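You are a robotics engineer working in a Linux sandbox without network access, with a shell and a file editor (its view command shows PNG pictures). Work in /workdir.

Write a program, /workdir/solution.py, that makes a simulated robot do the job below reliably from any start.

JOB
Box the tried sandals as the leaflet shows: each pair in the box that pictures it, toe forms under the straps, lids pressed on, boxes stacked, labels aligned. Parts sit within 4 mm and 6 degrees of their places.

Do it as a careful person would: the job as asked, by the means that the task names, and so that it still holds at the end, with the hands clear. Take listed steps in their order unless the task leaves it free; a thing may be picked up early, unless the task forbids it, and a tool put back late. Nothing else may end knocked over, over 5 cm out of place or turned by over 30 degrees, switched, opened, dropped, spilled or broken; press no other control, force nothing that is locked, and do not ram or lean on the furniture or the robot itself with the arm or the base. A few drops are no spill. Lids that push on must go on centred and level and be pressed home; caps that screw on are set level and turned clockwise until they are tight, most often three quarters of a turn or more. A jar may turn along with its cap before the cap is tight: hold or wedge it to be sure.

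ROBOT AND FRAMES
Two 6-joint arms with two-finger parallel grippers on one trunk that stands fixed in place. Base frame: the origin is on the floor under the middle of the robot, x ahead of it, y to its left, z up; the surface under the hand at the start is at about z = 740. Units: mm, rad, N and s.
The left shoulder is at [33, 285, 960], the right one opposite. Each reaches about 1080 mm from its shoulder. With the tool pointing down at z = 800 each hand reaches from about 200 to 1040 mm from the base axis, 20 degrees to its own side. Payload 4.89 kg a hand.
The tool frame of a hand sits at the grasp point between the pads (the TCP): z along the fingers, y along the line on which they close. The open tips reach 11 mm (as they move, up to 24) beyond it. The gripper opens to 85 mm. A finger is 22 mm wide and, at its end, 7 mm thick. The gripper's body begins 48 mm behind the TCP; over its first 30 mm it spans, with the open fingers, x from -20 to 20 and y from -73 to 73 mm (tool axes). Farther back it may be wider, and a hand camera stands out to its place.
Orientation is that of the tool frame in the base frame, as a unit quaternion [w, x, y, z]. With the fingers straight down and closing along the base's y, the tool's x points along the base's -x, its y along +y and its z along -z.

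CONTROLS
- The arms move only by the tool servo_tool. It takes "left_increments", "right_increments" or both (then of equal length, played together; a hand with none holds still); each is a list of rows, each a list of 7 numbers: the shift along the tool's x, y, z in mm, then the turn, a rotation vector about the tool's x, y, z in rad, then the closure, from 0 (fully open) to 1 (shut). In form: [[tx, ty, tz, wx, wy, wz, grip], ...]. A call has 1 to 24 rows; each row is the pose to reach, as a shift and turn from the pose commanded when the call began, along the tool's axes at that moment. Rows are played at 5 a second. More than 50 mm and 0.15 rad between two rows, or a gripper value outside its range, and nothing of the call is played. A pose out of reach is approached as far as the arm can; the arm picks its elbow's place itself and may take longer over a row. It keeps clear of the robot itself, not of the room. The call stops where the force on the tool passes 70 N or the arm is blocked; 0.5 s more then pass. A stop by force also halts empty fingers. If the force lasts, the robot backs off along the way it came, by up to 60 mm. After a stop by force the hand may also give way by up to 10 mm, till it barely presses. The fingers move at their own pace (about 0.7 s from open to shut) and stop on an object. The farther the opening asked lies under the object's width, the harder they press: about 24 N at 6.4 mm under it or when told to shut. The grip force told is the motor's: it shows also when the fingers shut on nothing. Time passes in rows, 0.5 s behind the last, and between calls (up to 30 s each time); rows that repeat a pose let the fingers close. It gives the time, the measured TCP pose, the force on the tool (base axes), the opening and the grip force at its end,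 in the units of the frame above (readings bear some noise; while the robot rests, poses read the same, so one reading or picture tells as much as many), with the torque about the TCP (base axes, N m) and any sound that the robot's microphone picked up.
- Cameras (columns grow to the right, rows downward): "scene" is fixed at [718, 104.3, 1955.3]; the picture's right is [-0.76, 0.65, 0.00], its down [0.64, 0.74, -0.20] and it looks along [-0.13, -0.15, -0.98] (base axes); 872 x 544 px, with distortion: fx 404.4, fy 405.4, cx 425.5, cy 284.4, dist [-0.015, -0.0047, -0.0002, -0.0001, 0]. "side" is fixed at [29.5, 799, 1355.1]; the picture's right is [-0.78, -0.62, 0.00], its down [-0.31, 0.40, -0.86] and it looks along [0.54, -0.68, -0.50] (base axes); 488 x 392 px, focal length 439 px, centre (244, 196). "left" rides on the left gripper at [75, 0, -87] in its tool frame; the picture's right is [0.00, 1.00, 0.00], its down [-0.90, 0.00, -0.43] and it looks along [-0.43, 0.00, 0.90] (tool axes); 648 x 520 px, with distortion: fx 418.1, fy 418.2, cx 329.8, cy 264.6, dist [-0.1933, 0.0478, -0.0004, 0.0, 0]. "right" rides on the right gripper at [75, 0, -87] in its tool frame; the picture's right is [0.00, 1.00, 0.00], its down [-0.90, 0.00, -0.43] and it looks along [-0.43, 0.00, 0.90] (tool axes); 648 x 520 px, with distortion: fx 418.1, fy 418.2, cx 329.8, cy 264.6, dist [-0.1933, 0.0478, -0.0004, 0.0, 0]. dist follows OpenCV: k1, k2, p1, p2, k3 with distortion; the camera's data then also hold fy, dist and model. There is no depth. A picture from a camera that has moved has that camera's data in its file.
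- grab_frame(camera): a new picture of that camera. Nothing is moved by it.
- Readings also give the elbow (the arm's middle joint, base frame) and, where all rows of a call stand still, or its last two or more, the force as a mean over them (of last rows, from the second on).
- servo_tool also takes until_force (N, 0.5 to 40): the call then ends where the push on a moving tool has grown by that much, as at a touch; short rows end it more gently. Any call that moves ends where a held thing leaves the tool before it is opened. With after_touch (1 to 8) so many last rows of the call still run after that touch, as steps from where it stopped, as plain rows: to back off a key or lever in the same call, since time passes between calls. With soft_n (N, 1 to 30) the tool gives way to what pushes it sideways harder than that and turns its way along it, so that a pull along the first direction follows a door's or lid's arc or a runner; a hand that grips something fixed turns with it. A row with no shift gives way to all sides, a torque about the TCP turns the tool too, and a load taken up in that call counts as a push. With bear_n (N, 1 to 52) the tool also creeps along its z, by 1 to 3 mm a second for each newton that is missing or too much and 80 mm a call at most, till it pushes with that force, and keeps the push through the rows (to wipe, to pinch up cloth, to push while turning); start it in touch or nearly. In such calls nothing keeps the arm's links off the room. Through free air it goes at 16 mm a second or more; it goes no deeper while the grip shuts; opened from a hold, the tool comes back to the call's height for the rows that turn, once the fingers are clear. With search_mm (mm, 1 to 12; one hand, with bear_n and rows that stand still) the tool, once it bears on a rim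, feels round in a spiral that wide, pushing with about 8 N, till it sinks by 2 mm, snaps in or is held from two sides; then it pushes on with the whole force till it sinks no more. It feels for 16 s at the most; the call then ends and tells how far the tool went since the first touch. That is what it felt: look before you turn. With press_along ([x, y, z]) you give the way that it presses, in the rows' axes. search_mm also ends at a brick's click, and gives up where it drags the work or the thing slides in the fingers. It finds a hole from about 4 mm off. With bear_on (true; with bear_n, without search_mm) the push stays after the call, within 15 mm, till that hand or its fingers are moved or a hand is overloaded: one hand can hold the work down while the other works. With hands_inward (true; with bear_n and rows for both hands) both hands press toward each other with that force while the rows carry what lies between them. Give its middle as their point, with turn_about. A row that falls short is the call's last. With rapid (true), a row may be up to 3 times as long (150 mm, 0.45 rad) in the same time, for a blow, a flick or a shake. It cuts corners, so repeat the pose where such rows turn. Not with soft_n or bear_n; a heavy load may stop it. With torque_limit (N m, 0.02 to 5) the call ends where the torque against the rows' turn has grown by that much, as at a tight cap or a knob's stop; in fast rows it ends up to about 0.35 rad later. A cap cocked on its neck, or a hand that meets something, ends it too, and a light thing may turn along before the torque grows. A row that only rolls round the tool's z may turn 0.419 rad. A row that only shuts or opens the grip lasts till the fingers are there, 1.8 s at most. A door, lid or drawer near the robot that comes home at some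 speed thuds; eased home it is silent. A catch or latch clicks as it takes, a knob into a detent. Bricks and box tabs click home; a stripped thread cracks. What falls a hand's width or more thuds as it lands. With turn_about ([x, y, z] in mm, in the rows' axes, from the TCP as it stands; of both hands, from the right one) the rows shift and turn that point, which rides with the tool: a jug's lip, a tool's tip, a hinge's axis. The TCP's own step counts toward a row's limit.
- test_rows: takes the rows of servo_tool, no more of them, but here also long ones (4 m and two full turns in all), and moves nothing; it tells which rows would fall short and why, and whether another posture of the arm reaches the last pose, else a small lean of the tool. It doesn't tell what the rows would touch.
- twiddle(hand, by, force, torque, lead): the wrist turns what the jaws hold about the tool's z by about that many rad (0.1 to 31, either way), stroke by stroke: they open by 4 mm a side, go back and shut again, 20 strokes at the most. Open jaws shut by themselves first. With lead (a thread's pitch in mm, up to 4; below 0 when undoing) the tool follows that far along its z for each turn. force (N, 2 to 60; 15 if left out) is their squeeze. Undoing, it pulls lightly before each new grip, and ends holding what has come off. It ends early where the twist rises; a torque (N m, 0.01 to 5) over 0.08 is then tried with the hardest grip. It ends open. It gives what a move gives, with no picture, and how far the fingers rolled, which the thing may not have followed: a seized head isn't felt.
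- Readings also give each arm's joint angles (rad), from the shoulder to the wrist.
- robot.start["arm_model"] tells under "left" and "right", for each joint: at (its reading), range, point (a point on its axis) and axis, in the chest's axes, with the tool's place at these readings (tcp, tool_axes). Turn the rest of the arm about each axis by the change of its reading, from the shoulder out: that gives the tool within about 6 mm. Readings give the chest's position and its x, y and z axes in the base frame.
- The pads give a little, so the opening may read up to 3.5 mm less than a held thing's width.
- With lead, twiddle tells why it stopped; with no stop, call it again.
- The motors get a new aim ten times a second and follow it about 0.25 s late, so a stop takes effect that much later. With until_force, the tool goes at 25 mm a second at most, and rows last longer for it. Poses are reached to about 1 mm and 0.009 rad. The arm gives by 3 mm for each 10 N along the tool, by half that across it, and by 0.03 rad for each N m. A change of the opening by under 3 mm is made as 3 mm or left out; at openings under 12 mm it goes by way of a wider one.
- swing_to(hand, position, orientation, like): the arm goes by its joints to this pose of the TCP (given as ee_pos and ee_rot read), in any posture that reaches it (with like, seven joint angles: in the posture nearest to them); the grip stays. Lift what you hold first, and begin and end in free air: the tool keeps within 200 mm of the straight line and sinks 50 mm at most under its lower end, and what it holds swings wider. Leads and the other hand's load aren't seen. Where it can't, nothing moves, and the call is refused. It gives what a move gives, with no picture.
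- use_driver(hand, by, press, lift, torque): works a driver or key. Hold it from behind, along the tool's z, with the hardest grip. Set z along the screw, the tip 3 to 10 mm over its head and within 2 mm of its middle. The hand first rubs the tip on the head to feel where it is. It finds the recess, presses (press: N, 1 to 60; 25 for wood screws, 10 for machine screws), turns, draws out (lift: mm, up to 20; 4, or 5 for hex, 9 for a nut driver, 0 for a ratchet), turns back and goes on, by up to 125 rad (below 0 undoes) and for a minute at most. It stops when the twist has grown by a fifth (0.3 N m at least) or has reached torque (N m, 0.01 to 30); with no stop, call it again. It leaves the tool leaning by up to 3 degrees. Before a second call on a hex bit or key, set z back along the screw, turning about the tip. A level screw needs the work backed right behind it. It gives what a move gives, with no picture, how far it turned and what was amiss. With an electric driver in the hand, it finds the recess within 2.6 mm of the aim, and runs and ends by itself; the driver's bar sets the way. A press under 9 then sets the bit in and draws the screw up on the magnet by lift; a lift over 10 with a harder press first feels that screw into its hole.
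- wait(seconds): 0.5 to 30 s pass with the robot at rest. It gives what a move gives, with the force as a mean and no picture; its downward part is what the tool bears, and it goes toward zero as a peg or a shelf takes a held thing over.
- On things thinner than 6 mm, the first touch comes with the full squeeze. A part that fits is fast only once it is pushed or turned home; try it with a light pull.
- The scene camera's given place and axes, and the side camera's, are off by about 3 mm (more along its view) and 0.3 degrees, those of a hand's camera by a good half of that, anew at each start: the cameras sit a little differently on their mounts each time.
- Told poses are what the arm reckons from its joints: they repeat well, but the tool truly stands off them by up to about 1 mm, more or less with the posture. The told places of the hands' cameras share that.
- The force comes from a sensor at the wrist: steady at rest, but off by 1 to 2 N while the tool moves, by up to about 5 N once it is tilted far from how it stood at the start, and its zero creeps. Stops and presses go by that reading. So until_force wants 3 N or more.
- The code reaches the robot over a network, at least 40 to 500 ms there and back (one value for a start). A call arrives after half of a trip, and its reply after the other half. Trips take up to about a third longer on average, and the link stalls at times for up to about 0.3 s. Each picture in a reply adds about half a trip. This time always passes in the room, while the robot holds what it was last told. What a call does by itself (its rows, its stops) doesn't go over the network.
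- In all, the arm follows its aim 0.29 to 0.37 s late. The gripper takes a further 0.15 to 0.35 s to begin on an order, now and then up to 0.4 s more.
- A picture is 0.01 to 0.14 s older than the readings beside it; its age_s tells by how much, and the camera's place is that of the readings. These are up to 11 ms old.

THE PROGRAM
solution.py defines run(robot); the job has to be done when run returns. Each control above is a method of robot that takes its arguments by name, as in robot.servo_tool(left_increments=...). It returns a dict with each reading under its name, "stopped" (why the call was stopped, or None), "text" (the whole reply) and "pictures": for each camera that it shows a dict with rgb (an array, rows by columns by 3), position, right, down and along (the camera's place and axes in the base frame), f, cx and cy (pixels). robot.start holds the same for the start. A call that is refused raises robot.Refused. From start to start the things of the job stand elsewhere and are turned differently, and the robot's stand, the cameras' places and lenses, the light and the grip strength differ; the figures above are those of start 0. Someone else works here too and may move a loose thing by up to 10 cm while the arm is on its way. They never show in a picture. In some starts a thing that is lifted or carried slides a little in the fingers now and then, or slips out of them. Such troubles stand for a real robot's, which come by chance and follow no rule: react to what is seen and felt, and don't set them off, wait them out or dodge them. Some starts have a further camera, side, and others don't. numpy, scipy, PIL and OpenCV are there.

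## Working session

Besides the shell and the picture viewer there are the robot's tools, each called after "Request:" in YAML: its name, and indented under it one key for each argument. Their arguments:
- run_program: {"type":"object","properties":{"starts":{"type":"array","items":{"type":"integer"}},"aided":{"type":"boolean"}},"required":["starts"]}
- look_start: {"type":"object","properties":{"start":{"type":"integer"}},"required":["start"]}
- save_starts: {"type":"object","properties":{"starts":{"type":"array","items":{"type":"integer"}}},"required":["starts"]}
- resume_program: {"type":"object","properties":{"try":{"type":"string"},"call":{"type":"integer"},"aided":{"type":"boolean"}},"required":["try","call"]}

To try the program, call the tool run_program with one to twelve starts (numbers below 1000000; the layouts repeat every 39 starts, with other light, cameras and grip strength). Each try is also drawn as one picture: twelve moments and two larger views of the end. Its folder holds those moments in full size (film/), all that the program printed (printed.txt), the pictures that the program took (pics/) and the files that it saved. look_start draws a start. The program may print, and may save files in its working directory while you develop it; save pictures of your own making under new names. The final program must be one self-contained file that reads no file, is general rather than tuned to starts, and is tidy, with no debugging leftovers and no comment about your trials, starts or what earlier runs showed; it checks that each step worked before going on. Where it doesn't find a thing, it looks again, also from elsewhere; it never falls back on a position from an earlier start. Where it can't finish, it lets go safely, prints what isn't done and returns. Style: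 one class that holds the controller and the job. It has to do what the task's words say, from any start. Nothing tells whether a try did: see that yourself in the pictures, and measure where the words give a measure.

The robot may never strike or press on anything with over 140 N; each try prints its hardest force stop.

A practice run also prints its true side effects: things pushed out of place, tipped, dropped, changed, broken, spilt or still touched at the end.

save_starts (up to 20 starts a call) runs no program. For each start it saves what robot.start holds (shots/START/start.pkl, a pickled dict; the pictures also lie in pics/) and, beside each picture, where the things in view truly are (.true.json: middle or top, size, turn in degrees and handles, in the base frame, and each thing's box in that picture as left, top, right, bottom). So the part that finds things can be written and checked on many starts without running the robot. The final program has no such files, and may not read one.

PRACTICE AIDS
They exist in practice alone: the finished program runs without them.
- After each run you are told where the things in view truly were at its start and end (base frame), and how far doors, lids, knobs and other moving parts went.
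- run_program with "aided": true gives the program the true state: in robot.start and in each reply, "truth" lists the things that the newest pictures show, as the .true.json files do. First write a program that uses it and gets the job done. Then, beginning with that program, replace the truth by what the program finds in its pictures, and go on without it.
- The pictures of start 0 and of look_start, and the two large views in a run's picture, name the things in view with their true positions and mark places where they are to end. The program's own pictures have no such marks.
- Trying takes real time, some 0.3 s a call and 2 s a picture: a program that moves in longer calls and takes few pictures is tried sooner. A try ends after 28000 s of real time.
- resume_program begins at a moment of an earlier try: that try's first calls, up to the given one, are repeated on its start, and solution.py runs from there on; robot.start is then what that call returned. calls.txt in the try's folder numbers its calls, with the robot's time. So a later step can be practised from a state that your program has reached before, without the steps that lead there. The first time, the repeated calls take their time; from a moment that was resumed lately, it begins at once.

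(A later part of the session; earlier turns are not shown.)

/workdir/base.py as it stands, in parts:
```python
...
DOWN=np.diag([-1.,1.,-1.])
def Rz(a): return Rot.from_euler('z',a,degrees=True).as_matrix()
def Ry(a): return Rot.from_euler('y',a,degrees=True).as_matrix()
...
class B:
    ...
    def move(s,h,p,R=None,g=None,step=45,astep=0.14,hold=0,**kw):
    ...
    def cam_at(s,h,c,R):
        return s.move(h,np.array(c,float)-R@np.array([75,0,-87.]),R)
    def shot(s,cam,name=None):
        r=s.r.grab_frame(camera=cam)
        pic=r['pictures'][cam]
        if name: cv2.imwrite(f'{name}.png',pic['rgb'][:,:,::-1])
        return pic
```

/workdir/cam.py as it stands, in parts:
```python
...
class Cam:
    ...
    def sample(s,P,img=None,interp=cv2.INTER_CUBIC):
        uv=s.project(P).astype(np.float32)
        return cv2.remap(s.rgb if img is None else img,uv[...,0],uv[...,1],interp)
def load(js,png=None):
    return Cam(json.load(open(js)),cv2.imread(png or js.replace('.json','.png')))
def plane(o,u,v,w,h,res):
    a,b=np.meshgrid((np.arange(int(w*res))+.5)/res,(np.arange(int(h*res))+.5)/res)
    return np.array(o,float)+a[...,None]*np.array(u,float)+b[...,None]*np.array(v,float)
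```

View /workdir/tmp/leaf.png

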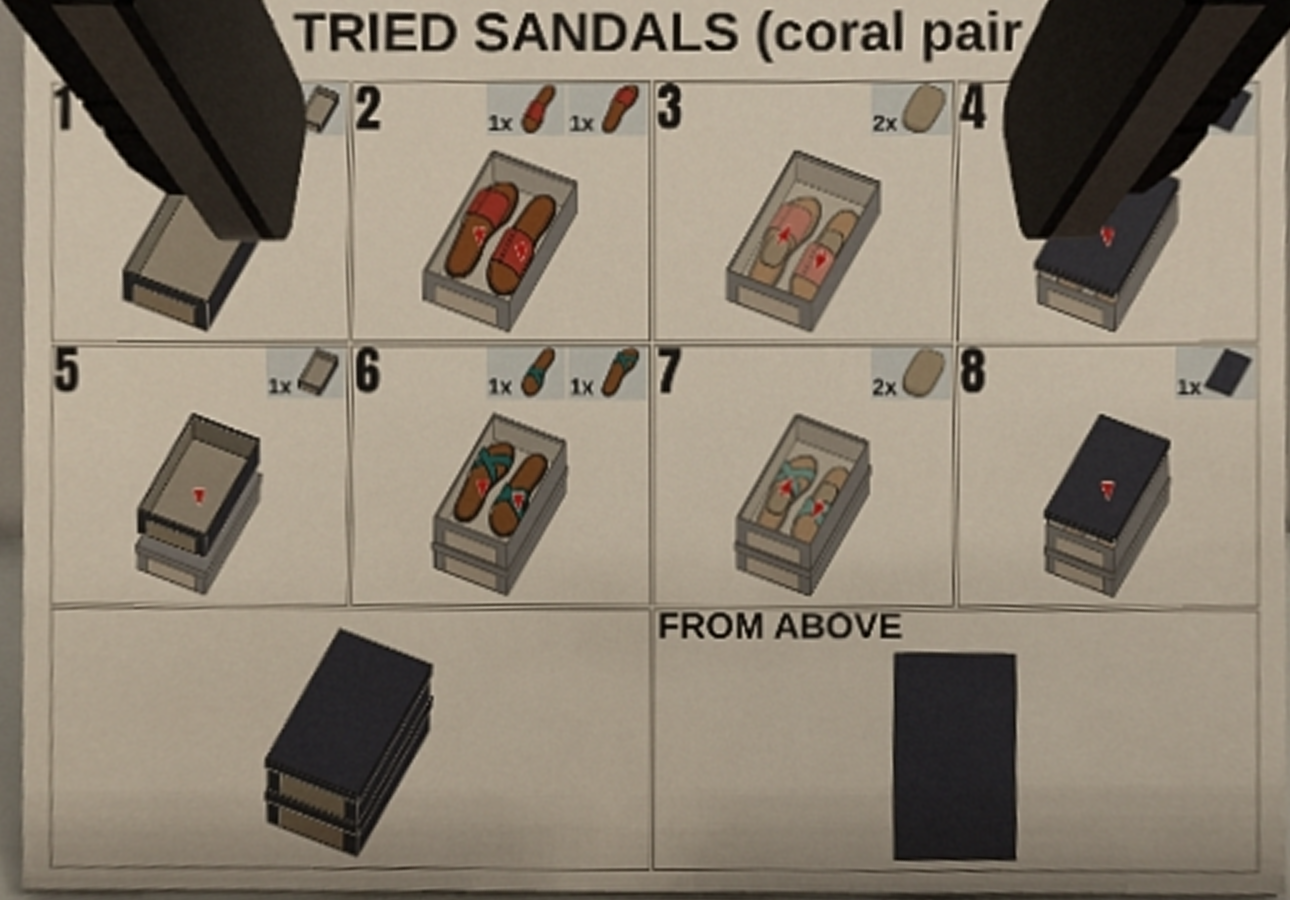

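```bash
cd /workdir; python3 - <<'E'
s=open('base.py').read()
s=s.replace("""        if name: cv2.imwrite(f'{name}.png',pic['rgb'][:,:,::-1])
""","""        if name:
            import json
            cv2.imwrite(f'{name}.png',pic['rgb'][:,:,::-1])
            d={k:np.asarray(v).tolist() for k,v in pic.items() if k!='rgb'}
            d['truth']=r.get('truth'); d['state']={k:v for k,v in s.last.items() if k.endswith(('pos','rot','width'))}
            json.dump(d,open(f'{name}.json','w'))
""")
open('base.py','w').write(s)
E
cat base.py > solution.py; cat >> solution.py <<'E'
def run(robot):
    b=B(robot)
    r=b.move('right',[450,-450,1100],DOWN)
    a=np.radians(29.9); up=np.array([np.sin(a),0,np.cos(a)]); n=np.array([-np.cos(a),0,np.sin(a)])
    R=Ry(-60)@DOWN
    b.cam_at('left',[620,33,1000],R)
    rng=np.random.default_rng(0)
    for name,u,v,k in (('p2',167,220,7),('p3',268,220,7),('p4',370,220,2),('p8',370,133,2),('p7',268,133,7),('p6',167,133,7),('p5',67,133,2)):
        for i in range(k):
            c=np.array([780.9,200-u,740])+up*(v-22+rng.uniform(-5,5))+n*(112+rng.uniform(0,4))+np.array([0,rng.uniform(-8,8),0])
            b.cam_at('left',c,R); robot.wait(seconds=0.5); b.shot('left',f'{name}_{i}')
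E
```

```text
(no output)
```

Request:
run_program:
  starts: [6]
  aided: true

```text
start 6: the program ran to its end; ended at 89 s after 104 calls; force stops 0; side effects: none; picture: runs/005_start6/film.png
truly, at the start (base frame, mm): coral slide sandal middle [339.0, -418.0, 775.0], turned -3.0 degrees; toe form middle [567.0, 420.0, 758.0], turned 140.0 degrees; coral slide sandal middle [387.0, 270.0, 775.0], turned 177.0 degrees; toe form middle [539.0, -433.0, 758.0], turned 52.0 degrees; lagoon sandal box middle [390.0, -113.0, 797.0], turned -90.0 degrees; teal cross-strap sandal middle [327.0, 423.0, 774.0], turned 1.0 degrees; toe form middle [679.0, 445.0, 756.0], turned -159.0 degrees; teal cross-strap sandal middle [387.0, -280.0, 774.0], turned 3.0 degrees; toe form middle [645.0, -392.0, 758.0], turned 104.0 degrees; navy box lid middle [662.0, 167.0, 763.0], turned 180.0 degrees; navy box lid middle [662.0, -177.0, 763.0], turned 180.0 degrees; returns board middle [490.0, -5.0, 744.0], turned -90.0 degrees; number one cube middle [530.0, -534.0, 754.0], turned -88.0 degrees; boxing leaflet middle [878.0, -15.0, 873.0], turned -90.0 degrees; number nine cube middle [592.0, -534.0, 754.0], turned -89.0 degrees; coral sandal box middle [390.0, 103.0, 797.0], turned -90.0 degrees
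truly, at the end (base frame, mm): coral slide sandal middle [339.0, -418.0, 775.0], turned -3.0 degrees; toe form middle [567.0, 420.0, 758.0], turned 140.0 degrees; toe form middle [539.0, -433.0, 758.0], turned 52.0 degrees; lagoon sandal box middle [390.0, -113.0, 797.0], turned -90.0 degrees; teal cross-strap sandal middle [327.0, 423.0, 774.0], turned 1.0 degrees; toe form middle [679.0, 445.0, 756.0], turned -159.0 degrees; teal cross-strap sandal middle [387.0, -280.0, 774.0], turned 3.0 degrees; toe form middle [645.0, -392.0, 758.0], turned 104.0 degrees; navy box lid middle [662.0, 167.0, 763.0], turned 180.0 degrees; navy box lid middle [662.0, -177.0, 763.0], turned 180.0 degrees; boxing leaflet middle [878.0, -15.0, 873.0], turned -90.0 degrees; number one cube middle [530.0, -534.0, 754.0], turned -88.0 degrees; number nine cube middle [592.0, -534.0, 754.0], turned -89.0 degrees; number nine cube middle [530.0, -596.0, 754.0], turned -94.0 degrees; number two cube middle [592.0, -596.0, 754.0], turned -98.0 degrees; number three cube middle [654.0, -534.0, 754.0], turned -92.0 degrees
 846.9 -165.2  912. ] err 0.3deg F [1.8, -1.3, -3.3] T [0.1, -0.29, 0.22] w 85.3 gf 0.1 stop None t 45.4
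move left to [ 847.6 -177.1  913. ] got [ 847.1 -176.4  912.2] err 0.4deg F [1.6, -1.3, -4.0] T [0.1, -0.37, 0.23] w 85.3 gf 0.0 stop None t 47.8
move left to [850.6 -68.8 912.4] got [851.  -69.3 912.4] err 0.5deg F [1.4, -1.7, -2.7] T [0.12, -0.26, 0.27] w 85.3 gf 0.1 stop None t 50.6
move left to [852.7 -75.2 916.5] got [852.9 -74.6 916.9] err 0.2deg F [0.7, -1.1, -3.1] T [0.07, -0.36, 0.19] w 85.3 gf 0.0 stop None t 53.0
move left to [850.8 -74.5 913.1] got [850.5 -74.9 912.3] err 0.4deg F [1.8, -1.6, -3.5] T [0.11, -0.31, 0.26] w 85.3 gf 0.1 stop None t 55.4
move left to [851.3 -65.2 914.8] got [851.5 -66.  914.3] err 0.5deg F [1.8, -1.1, -2.8] T [0.09, -0.24, 0.2] w 85.3 gf 0.1 stop None t 57.8
move left to [847.2 -70.2 912.8] got [847.9 -69.6 913.6] err 0.4deg F [1.5, -1.4, -3.7] T [0.11, -0.37, 0.24] w 85.3 gf 0.0 stop None t 60.1
move left to [847.8 -61.2 911.3] got [847.2 -61.5 911.1] err 0.2deg F [1.5, -1.8, -3.3] T [0.13, -0.3, 0.29] w 85.3 gf 0.0 stop None t 62.6
move left to [848.4 -68.  914.9] got [849.2 -67.6 914.5] err 0.5deg F [1.9, -1.0, -3.6] T [0.06, -0.33, 0.17] w 85.3 gf 0.0 stop None t 64.9
move left to [849.5  40.9 914.1] got [848.7  41.1 914.3] err 0.3deg F [2.2, -1.4, -4.2] T [0.1, -0.38, 0.24] w 85.3 gf 0.0 stop None t 67.7
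move left to [852.6  37.1 918.3] got [853.3  37.2 918.7] err 0.5deg F [1.5, -1.5, -3.5] T [0.1, -0.34, 0.24] w 85.3 gf 0.0 stop None t 70.1
move left to [850.1  37.6 914.5] got [850.5  36.7 914.9] err 0.3deg F [1.7, -1.1, -3.0] T [0.09, -0.28, 0.2] w 85.3 gf 0.0 stop None t 72.5
move left to [849.   36.4 914.2] got [848.6  36.4 914. ] err 0.4deg F [1.3, -0.8, -3.4] T [0.06, -0.34, 0.15] w 85.3 gf 0.0 stop None t 75.0
move left to [853.7  36.7 917.5] got [853.3  37.1 917.2] err 0.4deg F [1.4, -1.3, -3.6] T [0.08, -0.36, 0.21] w 85.3 gf 0.0 stop None t 77.4
move left to [850.8  25.2 919.1] got [850.6  25.  919.3] err 0.5deg F [2.2, -1.2, -3.3] T [0.08, -0.26, 0.2] w 85.3 gf 0.0 stop None t 79.8
move left to [850.4  40.3 918.6] got [851.2  40.7 918.4] err 0.2deg F [1.1, -1.3, -3.4] T [0.08, -0.35, 0.23] w 85.3 gf 0.0 stop None t 82.2
move left to [846.9 139.2 912.4] got [846.5 139.4 913.8] err 0.3deg F [1.1, -1.7, -3.3] T [0.13, -0.34, 0.27] w 85.3 gf 0.0 stop None t 85.1
move left to [851.9 128.7 917.3] got [851.6 128.  916.9] err 0.6deg F [1.7, -1.9, -4.1] T [0.14, -0.4, 0.28] w 85.3 gf 0.1 stop None t 87.5
```

```bash
cd /workdir; cat > leaf.py <<'E'
from cam import *
import glob
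d='runs/005_start6/'
a=np.radians(29.9); up=np.array([np.sin(a),0,np.cos(a)])
RES=12
for name,u,v in (('p2',167,220),('p3',268,220),('p4',370,220),('p8',370,133),('p7',268,133),('p6',167,133),('p5',67,133)):
    P=plane(np.array([780.9,200-u+40,740])+up*(v+40),[0,-1,0],-up,80,80,RES)
    ims=[load(f).sample(P,interp=cv2.INTER_LANCZOS4).astype(np.float32) for f in sorted(glob.glob(d+name+'_*.json'))]
    g=[cv2.GaussianBlur(cv2.cvtColor(i,6),(0,0),2) for i in ims]
    acc=[ims[0]];Ws=[np.eye(3)]
    for i in range(1,len(ims)):
        W=np.eye(3,dtype=np.float32)
        sh,_=cv2.phaseCorrelate(g[0],g[i],cv2.createHanningWindow(g[0].shape[::-1],cv2.CV_32F)); W[0,2],W[1,2]=sh
        m=np.zeros(g[0].shape,np.uint8); m[120:-60,100:-100]=1
        cc,W=cv2.findTransformECC(g[0],g[i],W,cv2.MOTION_HOMOGRAPHY,(3,100,1e-6),m,5)
        acc.append(cv2.warpPerspective(ims[i],W,g[0].shape[::-1],flags=cv2.INTER_LANCZOS4|cv2.WARP_INVERSE_MAP))
        print(name,i,cc,sh)
    m=np.mean(acc,0); m=m+1.0*(m-cv2.GaussianBlur(m,(0,0),3))
    cv2.imwrite(f'tmp/{name}.png',np.clip(m*1.45,0,255).astype(np.uint8))
E
python3 leaf.py | tail -3
```

```text
p6 5 0.47481673577616557 (1.865229506459059, -0.9913516180289434)
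p6 6 0.4777509874701946 (-1.2352893647980068, 1.8030521960597525)
p5 1 0.9542511738180953 (0.6767347820755845, 0.6216664469664579)
```

View /workdir/tmp/p2.png

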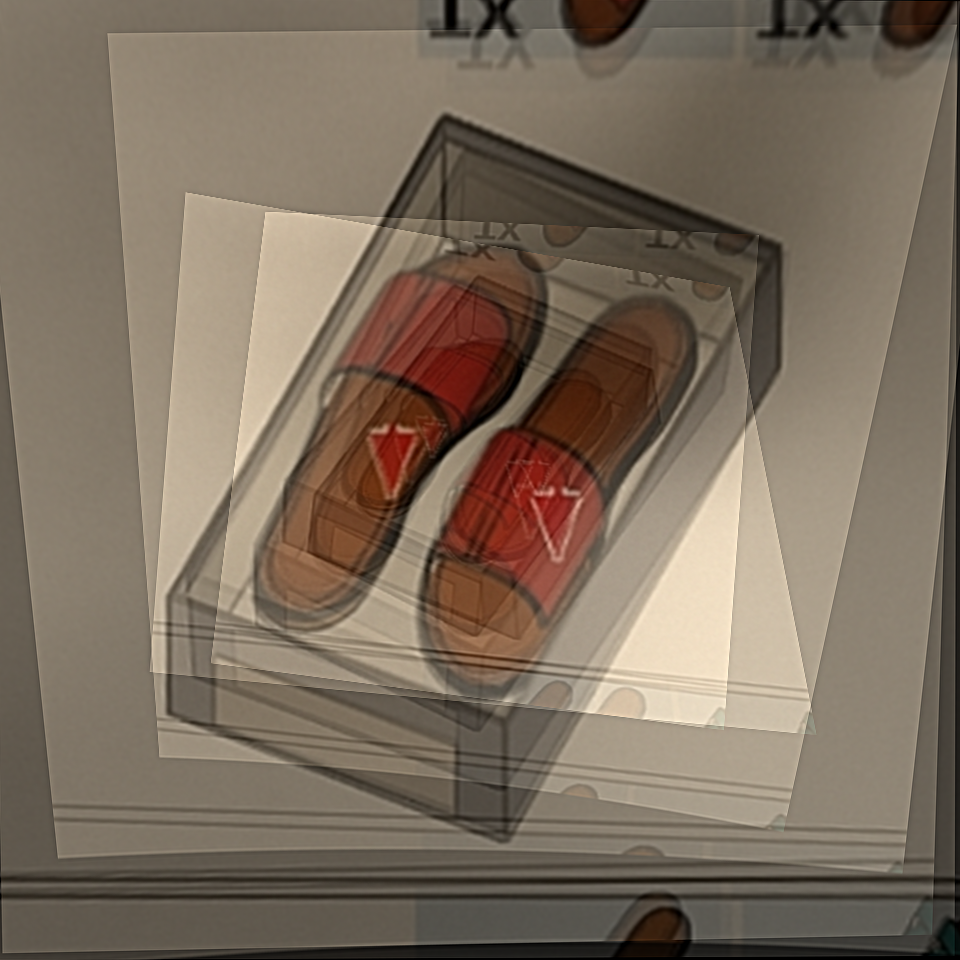

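View /workdir/tmp/p3.png

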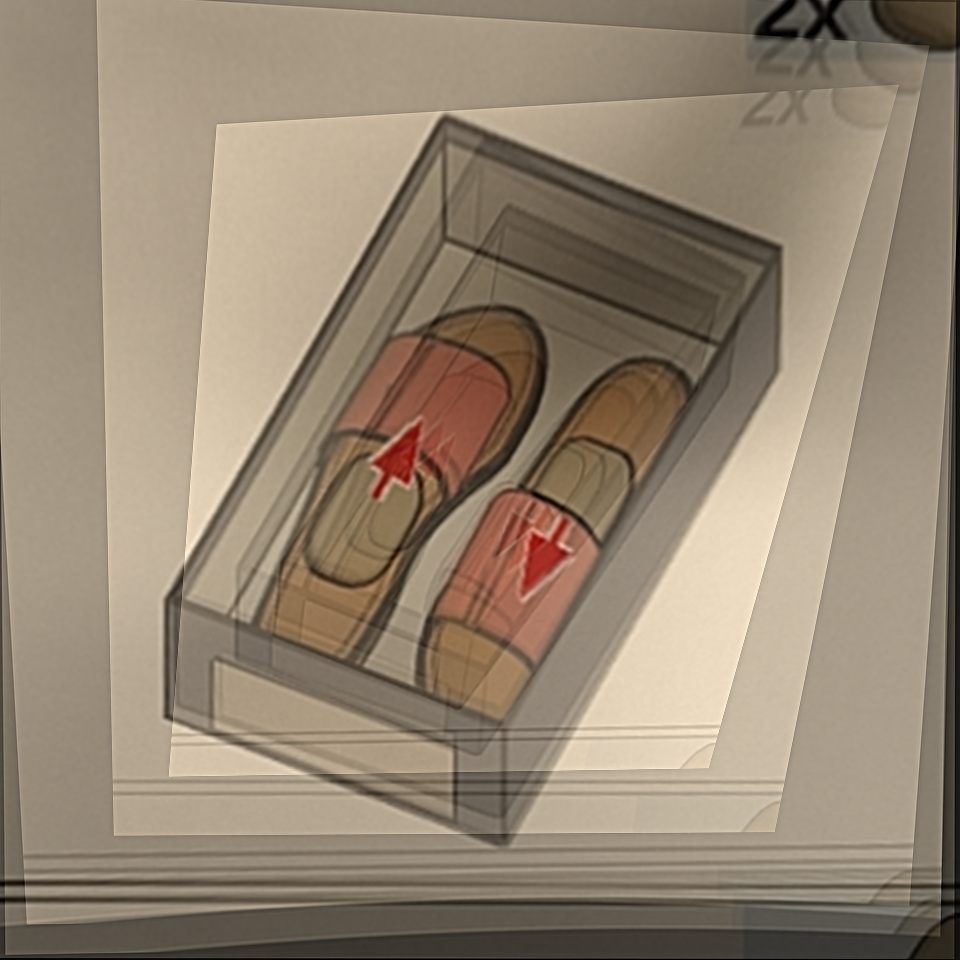

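View /workdir/tmp/p6.png

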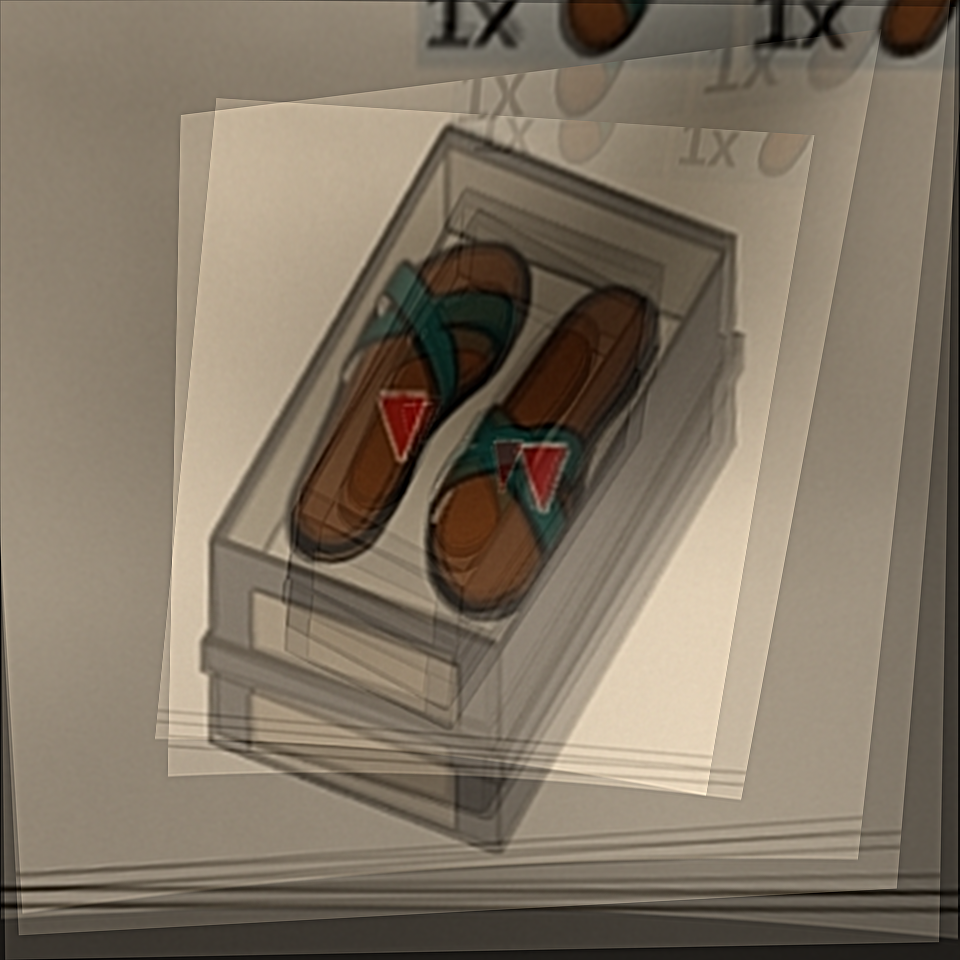

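View /workdir/tmp/p7.png

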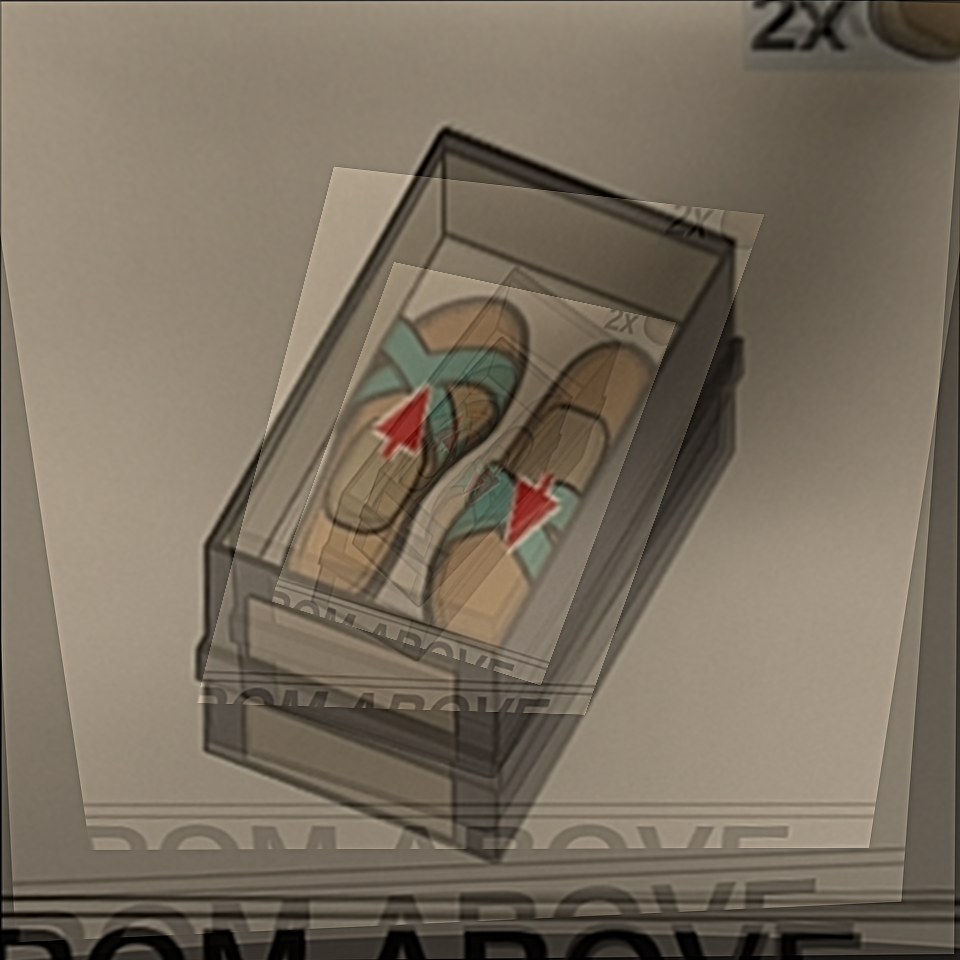

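```bash
cd /workdir; python3 - <<'E'
s=open('leaf.py').read()
s=s.replace("g=[cv2.GaussianBlur(cv2.cvtColor(i,6),(0,0),2) for i in ims]","g=[cv2.GaussianBlur(cv2.cvtColor(i,6),(0,0),2)-cv2.GaussianBlur(cv2.cvtColor(i,6),(0,0),12) for i in ims]")
s=s.replace("W=np.eye(3,dtype=np.float32)","W=np.eye(2,3,dtype=np.float32)").replace("phaseCorrelate(g[0],g[i],","phaseCorrelate(g[0].copy(),g[i].copy(),")
s=s.replace("MOTION_HOMOGRAPHY","MOTION_AFFINE").replace("warpPerspective","warpAffine").replace("m[120:-60,100:-100]","m[100:-90,140:-140]")
open('leaf.py','w').write(s)
E
python3 leaf.py | awk '{print $1,$3}' | tr '\n' ' '
```

```text
p2 0.9859791359811604 p2 0.9912848933435027 p2 0.9936183216305059 p2 0.9901851615872957 p2 0.9898540701834859 p2 0.9923889729514194 p3 0.9888305072354413 p3 0.9879545869971033 p3 0.9902394125487276 p3 0.9909747501864431 p3 0.9899889180952115 p3 0.9918276780828015 p4 0.9890923883228837 p8 0.9893316182665391 p7 0.991474792758576 p7 0.9914319865266153 p7 0.9909308240998848 p7 0.9923459765095339 p7 0.988707366581143 p7 0.9919936948986654 p6 0.9889163215353126 p6 0.9911088953168432 p6 0.9905142759810691 p6 0.9899516906652156 p6 0.9851378532998674 p6 0.9893653044860634 p5 0.9844901163966379 
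```

View /workdir/tmp/p2.png

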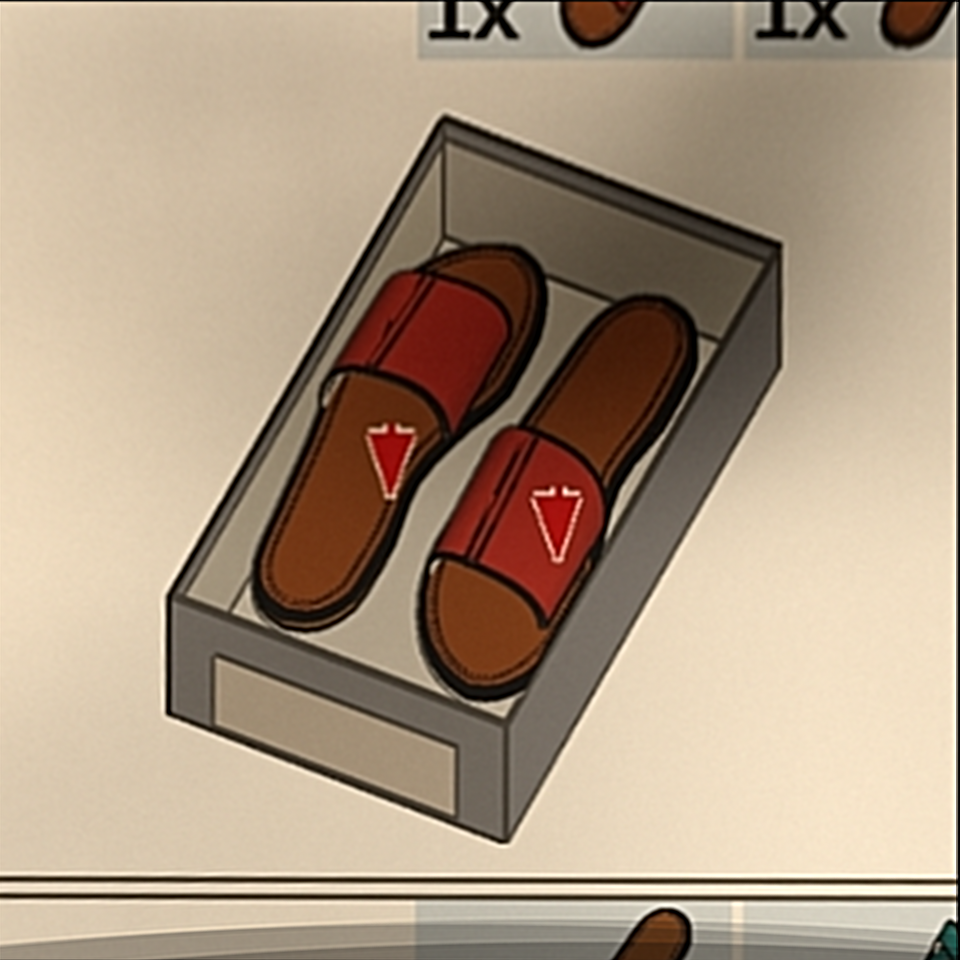

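View /workdir/tmp/p3.png

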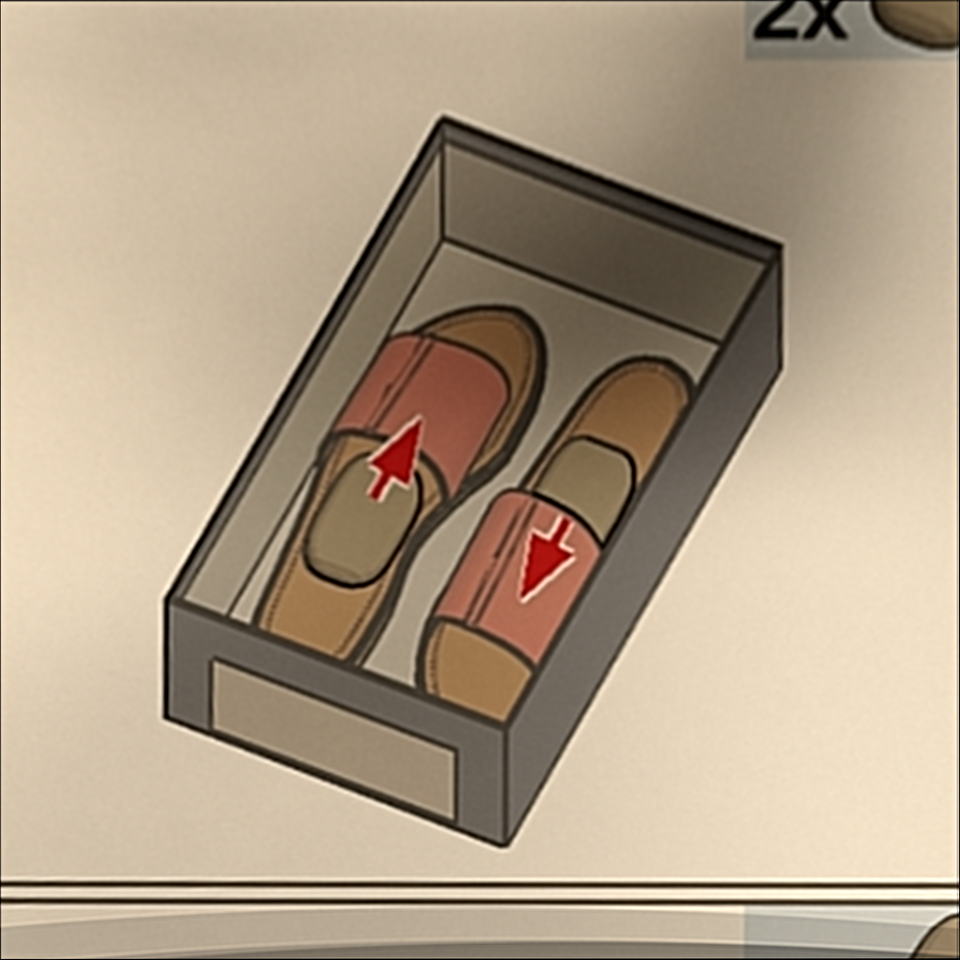

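View /workdir/tmp/p7.png

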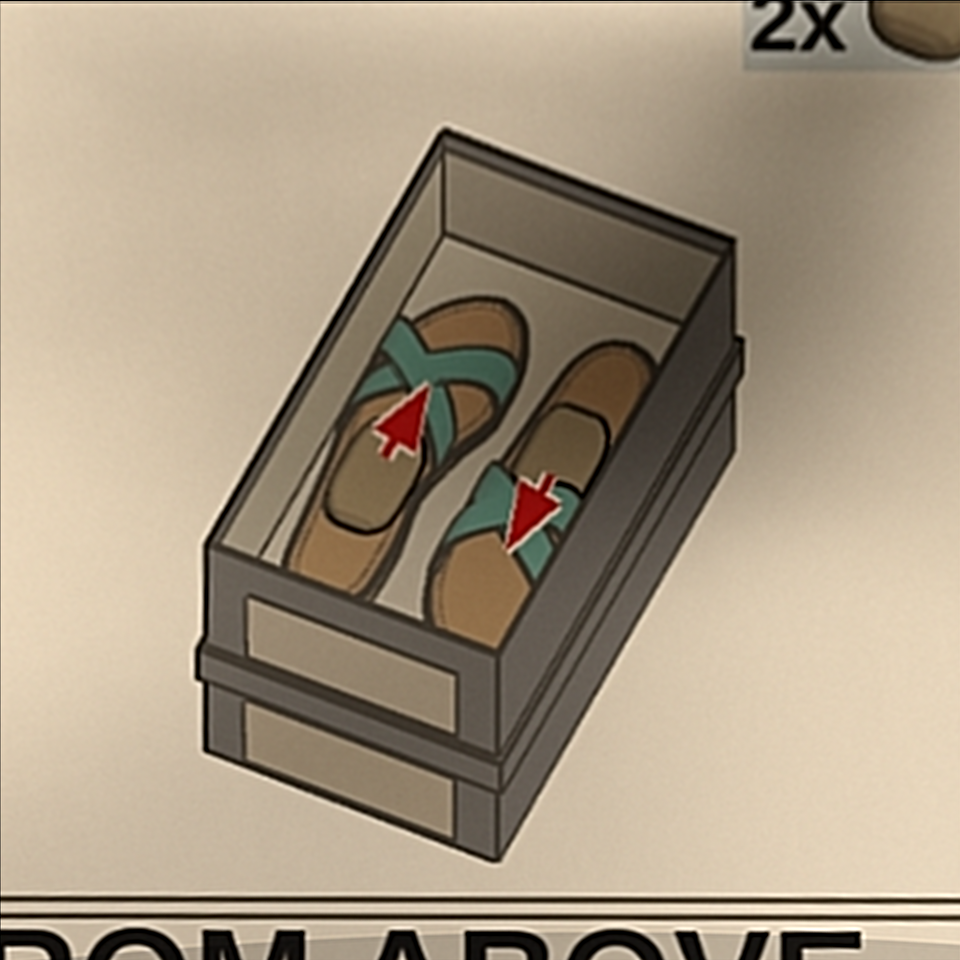

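```bash
cd /workdir; cat >> base.py <<'E'
    def look(s,h,target,dist,az,tilt,name):
        "camera looks at target; az = heading of the view, tilt = angle from straight down"
        R=Rz(az)@Ry(-(tilt-25.5))@DOWN
        al=R@np.array([-0.43,0,0.903])
        s.cam_at(h,np.array(target,float)-dist*al,R); s.r.wait(seconds=0.5)
        return s.shot(h,name)
E
cat base.py > solution.py; cat >> solution.py <<'E'
def run(robot):
    b=B(robot)
    b.move('left',[450,400,1100],DOWN)
    for h,L in (('right',(('cR',(413,-439)),('tR',(437,-330)))),('left',(('cL',(437,221)),('tL',(437,357))))):
        sg=1 if h=='left' else -1
        for n,(x,y) in L:
            t=[x,y,765]
            b.look(h,[x+45,y,765],330,0,0,n+'_top0')
            b.look(h,[x+15,y,765],270,90*sg,0,n+'_top1') 
            b.look(h,t,260,-90*sg,15,n+'_top2')
            b.look(h,t,260,-90*sg,45,n+'_side')
            b.look(h,[x-sg*20,y,765],230,0,50,n+'_front')
            b.move(h,[x,y,1000],DOWN)
        x,y=L[0 if h=='right' else 1][1]
        b.move(h,[x,y+sg*50,1000],Rz(-90*sg)@DOWN)
        b.look(h,[x,y,790],280,-90*sg,62,h+'_low')
        b.move(h,[x,y,1000],DOWN)
        t=[624,-484,760] if h=='right' else [635,385,760]
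        b.look(h,t,170,0,0,h+'_f0')
        b.look(h,t,170,0,45,h+'_f1')
        b.look(h,t,170,-60*sg,45,h+'_f2')
        b.move(h,[450,sg*450,1100],DOWN)
    b.look('left',[440,53,800],330,0,0,'box0')
    b.look('left',[440,53,800],330,90,0,'box1')
    b.look('left',[712,117,777],330,0,10,'lid0')
E
```

```text
(no output)
```

Request:
run_program:
  starts: [2]
  aided: true

```text
start 2: the program ran to its end; ended at 142 s after 104 calls; force stops 0; side effects: none; picture: runs/006_start2/film.png
truly, at the start (base frame, mm): coral slide sandal middle [413.0, -439.0, 775.0], turned -3.0 degrees; toe form middle [635.0, 385.0, 758.0], turned 125.0 degrees; coral slide sandal middle [437.0, 221.0, 775.0], turned 177.0 degrees; toe form middle [624.0, -484.0, 758.0], turned -71.0 degrees; lagoon sandal box middle [440.0, -163.0, 797.0], turned -90.0 degrees; teal cross-strap sandal middle [437.0, 357.0, 774.0], turned 172.0 degrees; toe form middle [796.0, 353.0, 758.0], turned -87.0 degrees; teal cross-strap sandal middle [437.0, -330.0, 774.0], turned 3.0 degrees; toe form middle [774.0, -455.0, 758.0], turned 153.0 degrees; navy box lid middle [712.0, 117.0, 763.0], turned -180.0 degrees; navy box lid middle [712.0, -227.0, 763.0], turned -180.0 degrees; coral sandal box middle [440.0, 53.0, 797.0], turned -90.0 degrees; returns board middle [540.0, -55.0, 744.0], turned -90.0 degrees; number one cube middle [580.0, -584.0, 754.0], turned -88.0 degrees; number nine cube middle [642.0, -584.0, 754.0], turned -89.0 degrees; number three cube middle [704.0, -584.0, 754.0], turned -92.0 degrees
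truly, at the end (base frame, mm): coral slide sandal middle [413.0, -439.0, 775.0], turned -3.0 degrees; toe form middle [635.0, 385.0, 758.0], turned 125.0 degrees; coral slide sandal middle [437.0, 221.0, 775.0], turned 177.0 degrees; toe form middle [624.0, -484.0, 758.0], turned -71.0 degrees; lagoon sandal box middle [440.0, -163.0, 797.0], turned -90.0 degrees; teal cross-strap sandal middle [437.0, 357.0, 774.0], turned 172.0 degrees; toe form middle [796.0, 353.0, 758.0], turned -87.0 degrees; teal cross-strap sandal middle [437.0, -330.0, 774.0], turned 3.0 degrees; toe form middle [774.0, -455.0, 758.0], turned 153.0 degrees; navy box lid middle [712.0, 117.0, 763.0], turned -180.0 degrees; navy box lid middle [712.0, -227.0, 763.0], turned -180.0 degrees; returns board middle [540.0, -55.0, 744.0], turned -90.0 degrees; coral sandal box middle [440.0, 53.0, 797.0], turned -90.0 degrees; boxing leaflet middle [925.0, -101.0, 873.0], turned -90.0 degrees; number one cube middle [580.0, -584.0, 754.0], turned -88.0 degrees; number nine cube middle [642.0, -584.0, 754.0], turned -89.0 degrees
t [345.1 221.3 864.6] err 0.3deg F [0.2, 0.1, 1.0] T [0.04, 0.05, -0.04] w 85.2 gf 0.1 stop None t 84.5
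move left to [ 437  221 1000] got [ 437.   221.7 1000.8] err 0.2deg F [0.1, -0.3, 0.0] T [0.03, 0.02, -0.01] w 85.2 gf 0.0 stop None t 87.1
move left to [512.5 357.  984.2] got [512.3 356.9 983.3] err 0.3deg F [-0.5, -0.7, 0.5] T [0.06, -0.06, 0.0] w 85.2 gf 0.1 stop None t 88.6
move left to [452.  387.4 924.2] got [452.3 388.  924. ] err 0.1deg F [-0.3, 0.0, -0.1] T [-0.05, -0.03, 0.03] w 85.2 gf 0.0 stop None t 92.8
move left to [437.  366.3 917. ] got [436.9 366.2 917. ] err 0.2deg F [0.3, 0.0, 0.4] T [0.02, 0.05, 0.01] w 85.2 gf 0.0 stop None t 99.3
move left to [437. 441. 892.] got [437.7 440.6 892.2] err 0.2deg F [-0.5, 0.0, 0.0] T [-0.03, -0.06, 0.03] w 85.2 gf 0.1 stop None t 101.9
move left to [345.2 357.  864.9] got [377.4 386.2 874.6] err 31.4deg F [-0.1, 0.7, -0.2] T [-0.1, -0.03, -0.05] w 85.2 gf 0.0 stop None t 105.6
move left to [ 437  357 1000] got [437.2 356.6 999.7] err 0.6deg F [0.0, -0.1, -0.2] T [0.0, 0.0, -0.01] w 85.2 gf 0.1 stop None t 108.4
move left to [ 437  407 1000] got [437.3 407.4 999.3] err 0.5deg F [-0.2, -0.5, 0.2] T [0.07, -0.02, 0.0] w 85.2 gf 0.0 stop None t 111.5
move left to [437.  492.1 896.3] got [436.5 491.9 896.2] err 0.3deg F [-0.6, 0.6, -0.2] T [-0.14, -0.05, 0.09] w 85.2 gf 0.1 stop None t 113.2
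move left to [ 437  357 1000] got [437.2 357.1 999.8] err 0.5deg F [-0.2, 0.0, 0.2] T [-0.02, 0.0, 0.0] w 85.2 gf 0.0 stop None t 117.5
move left to [665.3 385.  819.2] got [663.9 385.2 817.5] err 0.5deg F [0.1, 0.0, 0.8] T [-0.04, 0.01, 0.06] w 85.2 gf 0.1 stop None t 119.5
move left to [614.6 385.  823.3] got [614.  385.4 823.6] err 0.2deg F [0.3, 0.1, 0.7] T [0.03, 0.05, -0.03] w 85.2 gf 0.1 stop None t 122.6
move left to [624.8 402.7 823.3] got [625.4 402.7 823.6] err 0.6deg F [-0.3, 0.1, 0.2] T [-0.03, -0.05, 0.0] w 85.2 gf 0.0 stop None t 126.0
move left to [ 450  450 1100] got [ 451.1  449.8 1100.9] err 0.2deg F [0.2, -0.3, -0.1] T [0.05, 0.04, 0.0] w 85.2 gf 0.0 stop None t 129.6
move left to [ 470.5   53.  1019.2] got [ 469.7   53.1 1018.1] err 0.3deg F [0.0, 0.3, -0.1] T [-0.08, 0.05, 0.08] w 85.2 gf 0.0 stop None t 132.5
move left to [ 440.    83.5 1019.2] got [ 440.8   83.9 1019.8] err 0.3deg F [-0.3, -0.3, -0.2] T [-0.02, -0.02, 0.03] w 85.2 gf 0.1 stop None t 136.7
move left to [703.9 117.  998.2] got [704.1 116.  998.4] err 0.1deg F [-0.2, -0.2, 0.1] T [0.0, -0.01, 0.03] w 85.2 gf 0.0 stop None t 140.9
```

```bash
cd /workdir; cat > mont.py <<'E'
import cv2,numpy as np,sys
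def mont(files,out,cols=3,scale=1.0,rot=False):
    ims=[cv2.imread(f) if isinstance(f,str) else f for f in files]
    h=max(i.shape[0] for i in ims); w=max(i.shape[1] for i in ims)
    o=[]
    for f,i in zip(files,ims):
        c=np.zeros((h,w,3),np.uint8); c[:i.shape[0],:i.shape[1]]=i[::-1,::-1] if rot else i
        if isinstance(f,str): cv2.putText(c,f.split('/')[-1],(4,16),0,0.55,(0,255,255),1)
        o.append(c)
    while len(o)%cols: o.append(np.zeros_like(o[0]))
    m=np.vstack([np.hstack(o[i:i+cols]) for i in range(0,len(o),cols)])
    if scale!=1: m=cv2.resize(m,None,fx=scale,fy=scale,interpolation=cv2.INTER_AREA if scale<1 else cv2.INTER_CUBIC)
    cv2.imwrite(out,m)
if __name__=='__main__':
    mont(sys.argv[4:],sys.argv[1],int(sys.argv[2]),float(sys.argv[3]))
E
d=runs/006_start2; grep -n "err [0-9][0-9]\|err [1-9]" $d/printed.txt; python3 mont.py tmp/m.png 3 1 $d/cR_top1.png $d/cR_side.png $d/cR_front.png $d/tR_top1.png $d/tR_side.png $d/tR_front.png;  python3 mont.py tmp/m2.png 3 1 $d/right_low.png $d/left_low.png $d/cL_front.png $d/right_f0.png $d/right_f2.png $d/box0.png
```

```text
6:move right to [ 361.2 -439.   864.9] got [ 373.3 -459.2  871.7] err 21.8deg F [0.2, 1.2, 0.0] T [-0.16, 0.03, -0.05] w 85.2 gf 0.0 stop None t 20.9
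12:move right to [ 385.2 -330.   864.9] got [ 395.3 -346.4  870.7] err 17.9deg F [-0.3, 1.4, 0.4] T [-0.17, -0.04, -0.08] w 85.2 gf 0.1 stop None t 42.5
23:move left to [437.  230.3 917. ] got [445.2 242.2 921.1] err 98.1deg F [-0.2, 0.3, 0.3] T [-0.03, -0.02, -0.03] w 85.2 gf 0.1 stop None t 76.2
24:move left to [437. 305. 892.] got [445.1 243.4 921.2] err 101.0deg F [0.2, 0.3, 0.1] T [-0.02, 0.02, -0.04] w 85.2 gf 0.1 stop None t 78.3
31:move left to [345.2 357.  864.9] got [377.4 386.2 874.6] err 31.4deg F [-0.1, 0.7, -0.2] T [-0.1, -0.03, -0.05] w 85.2 gf 0.0 stop None t 105.6
```

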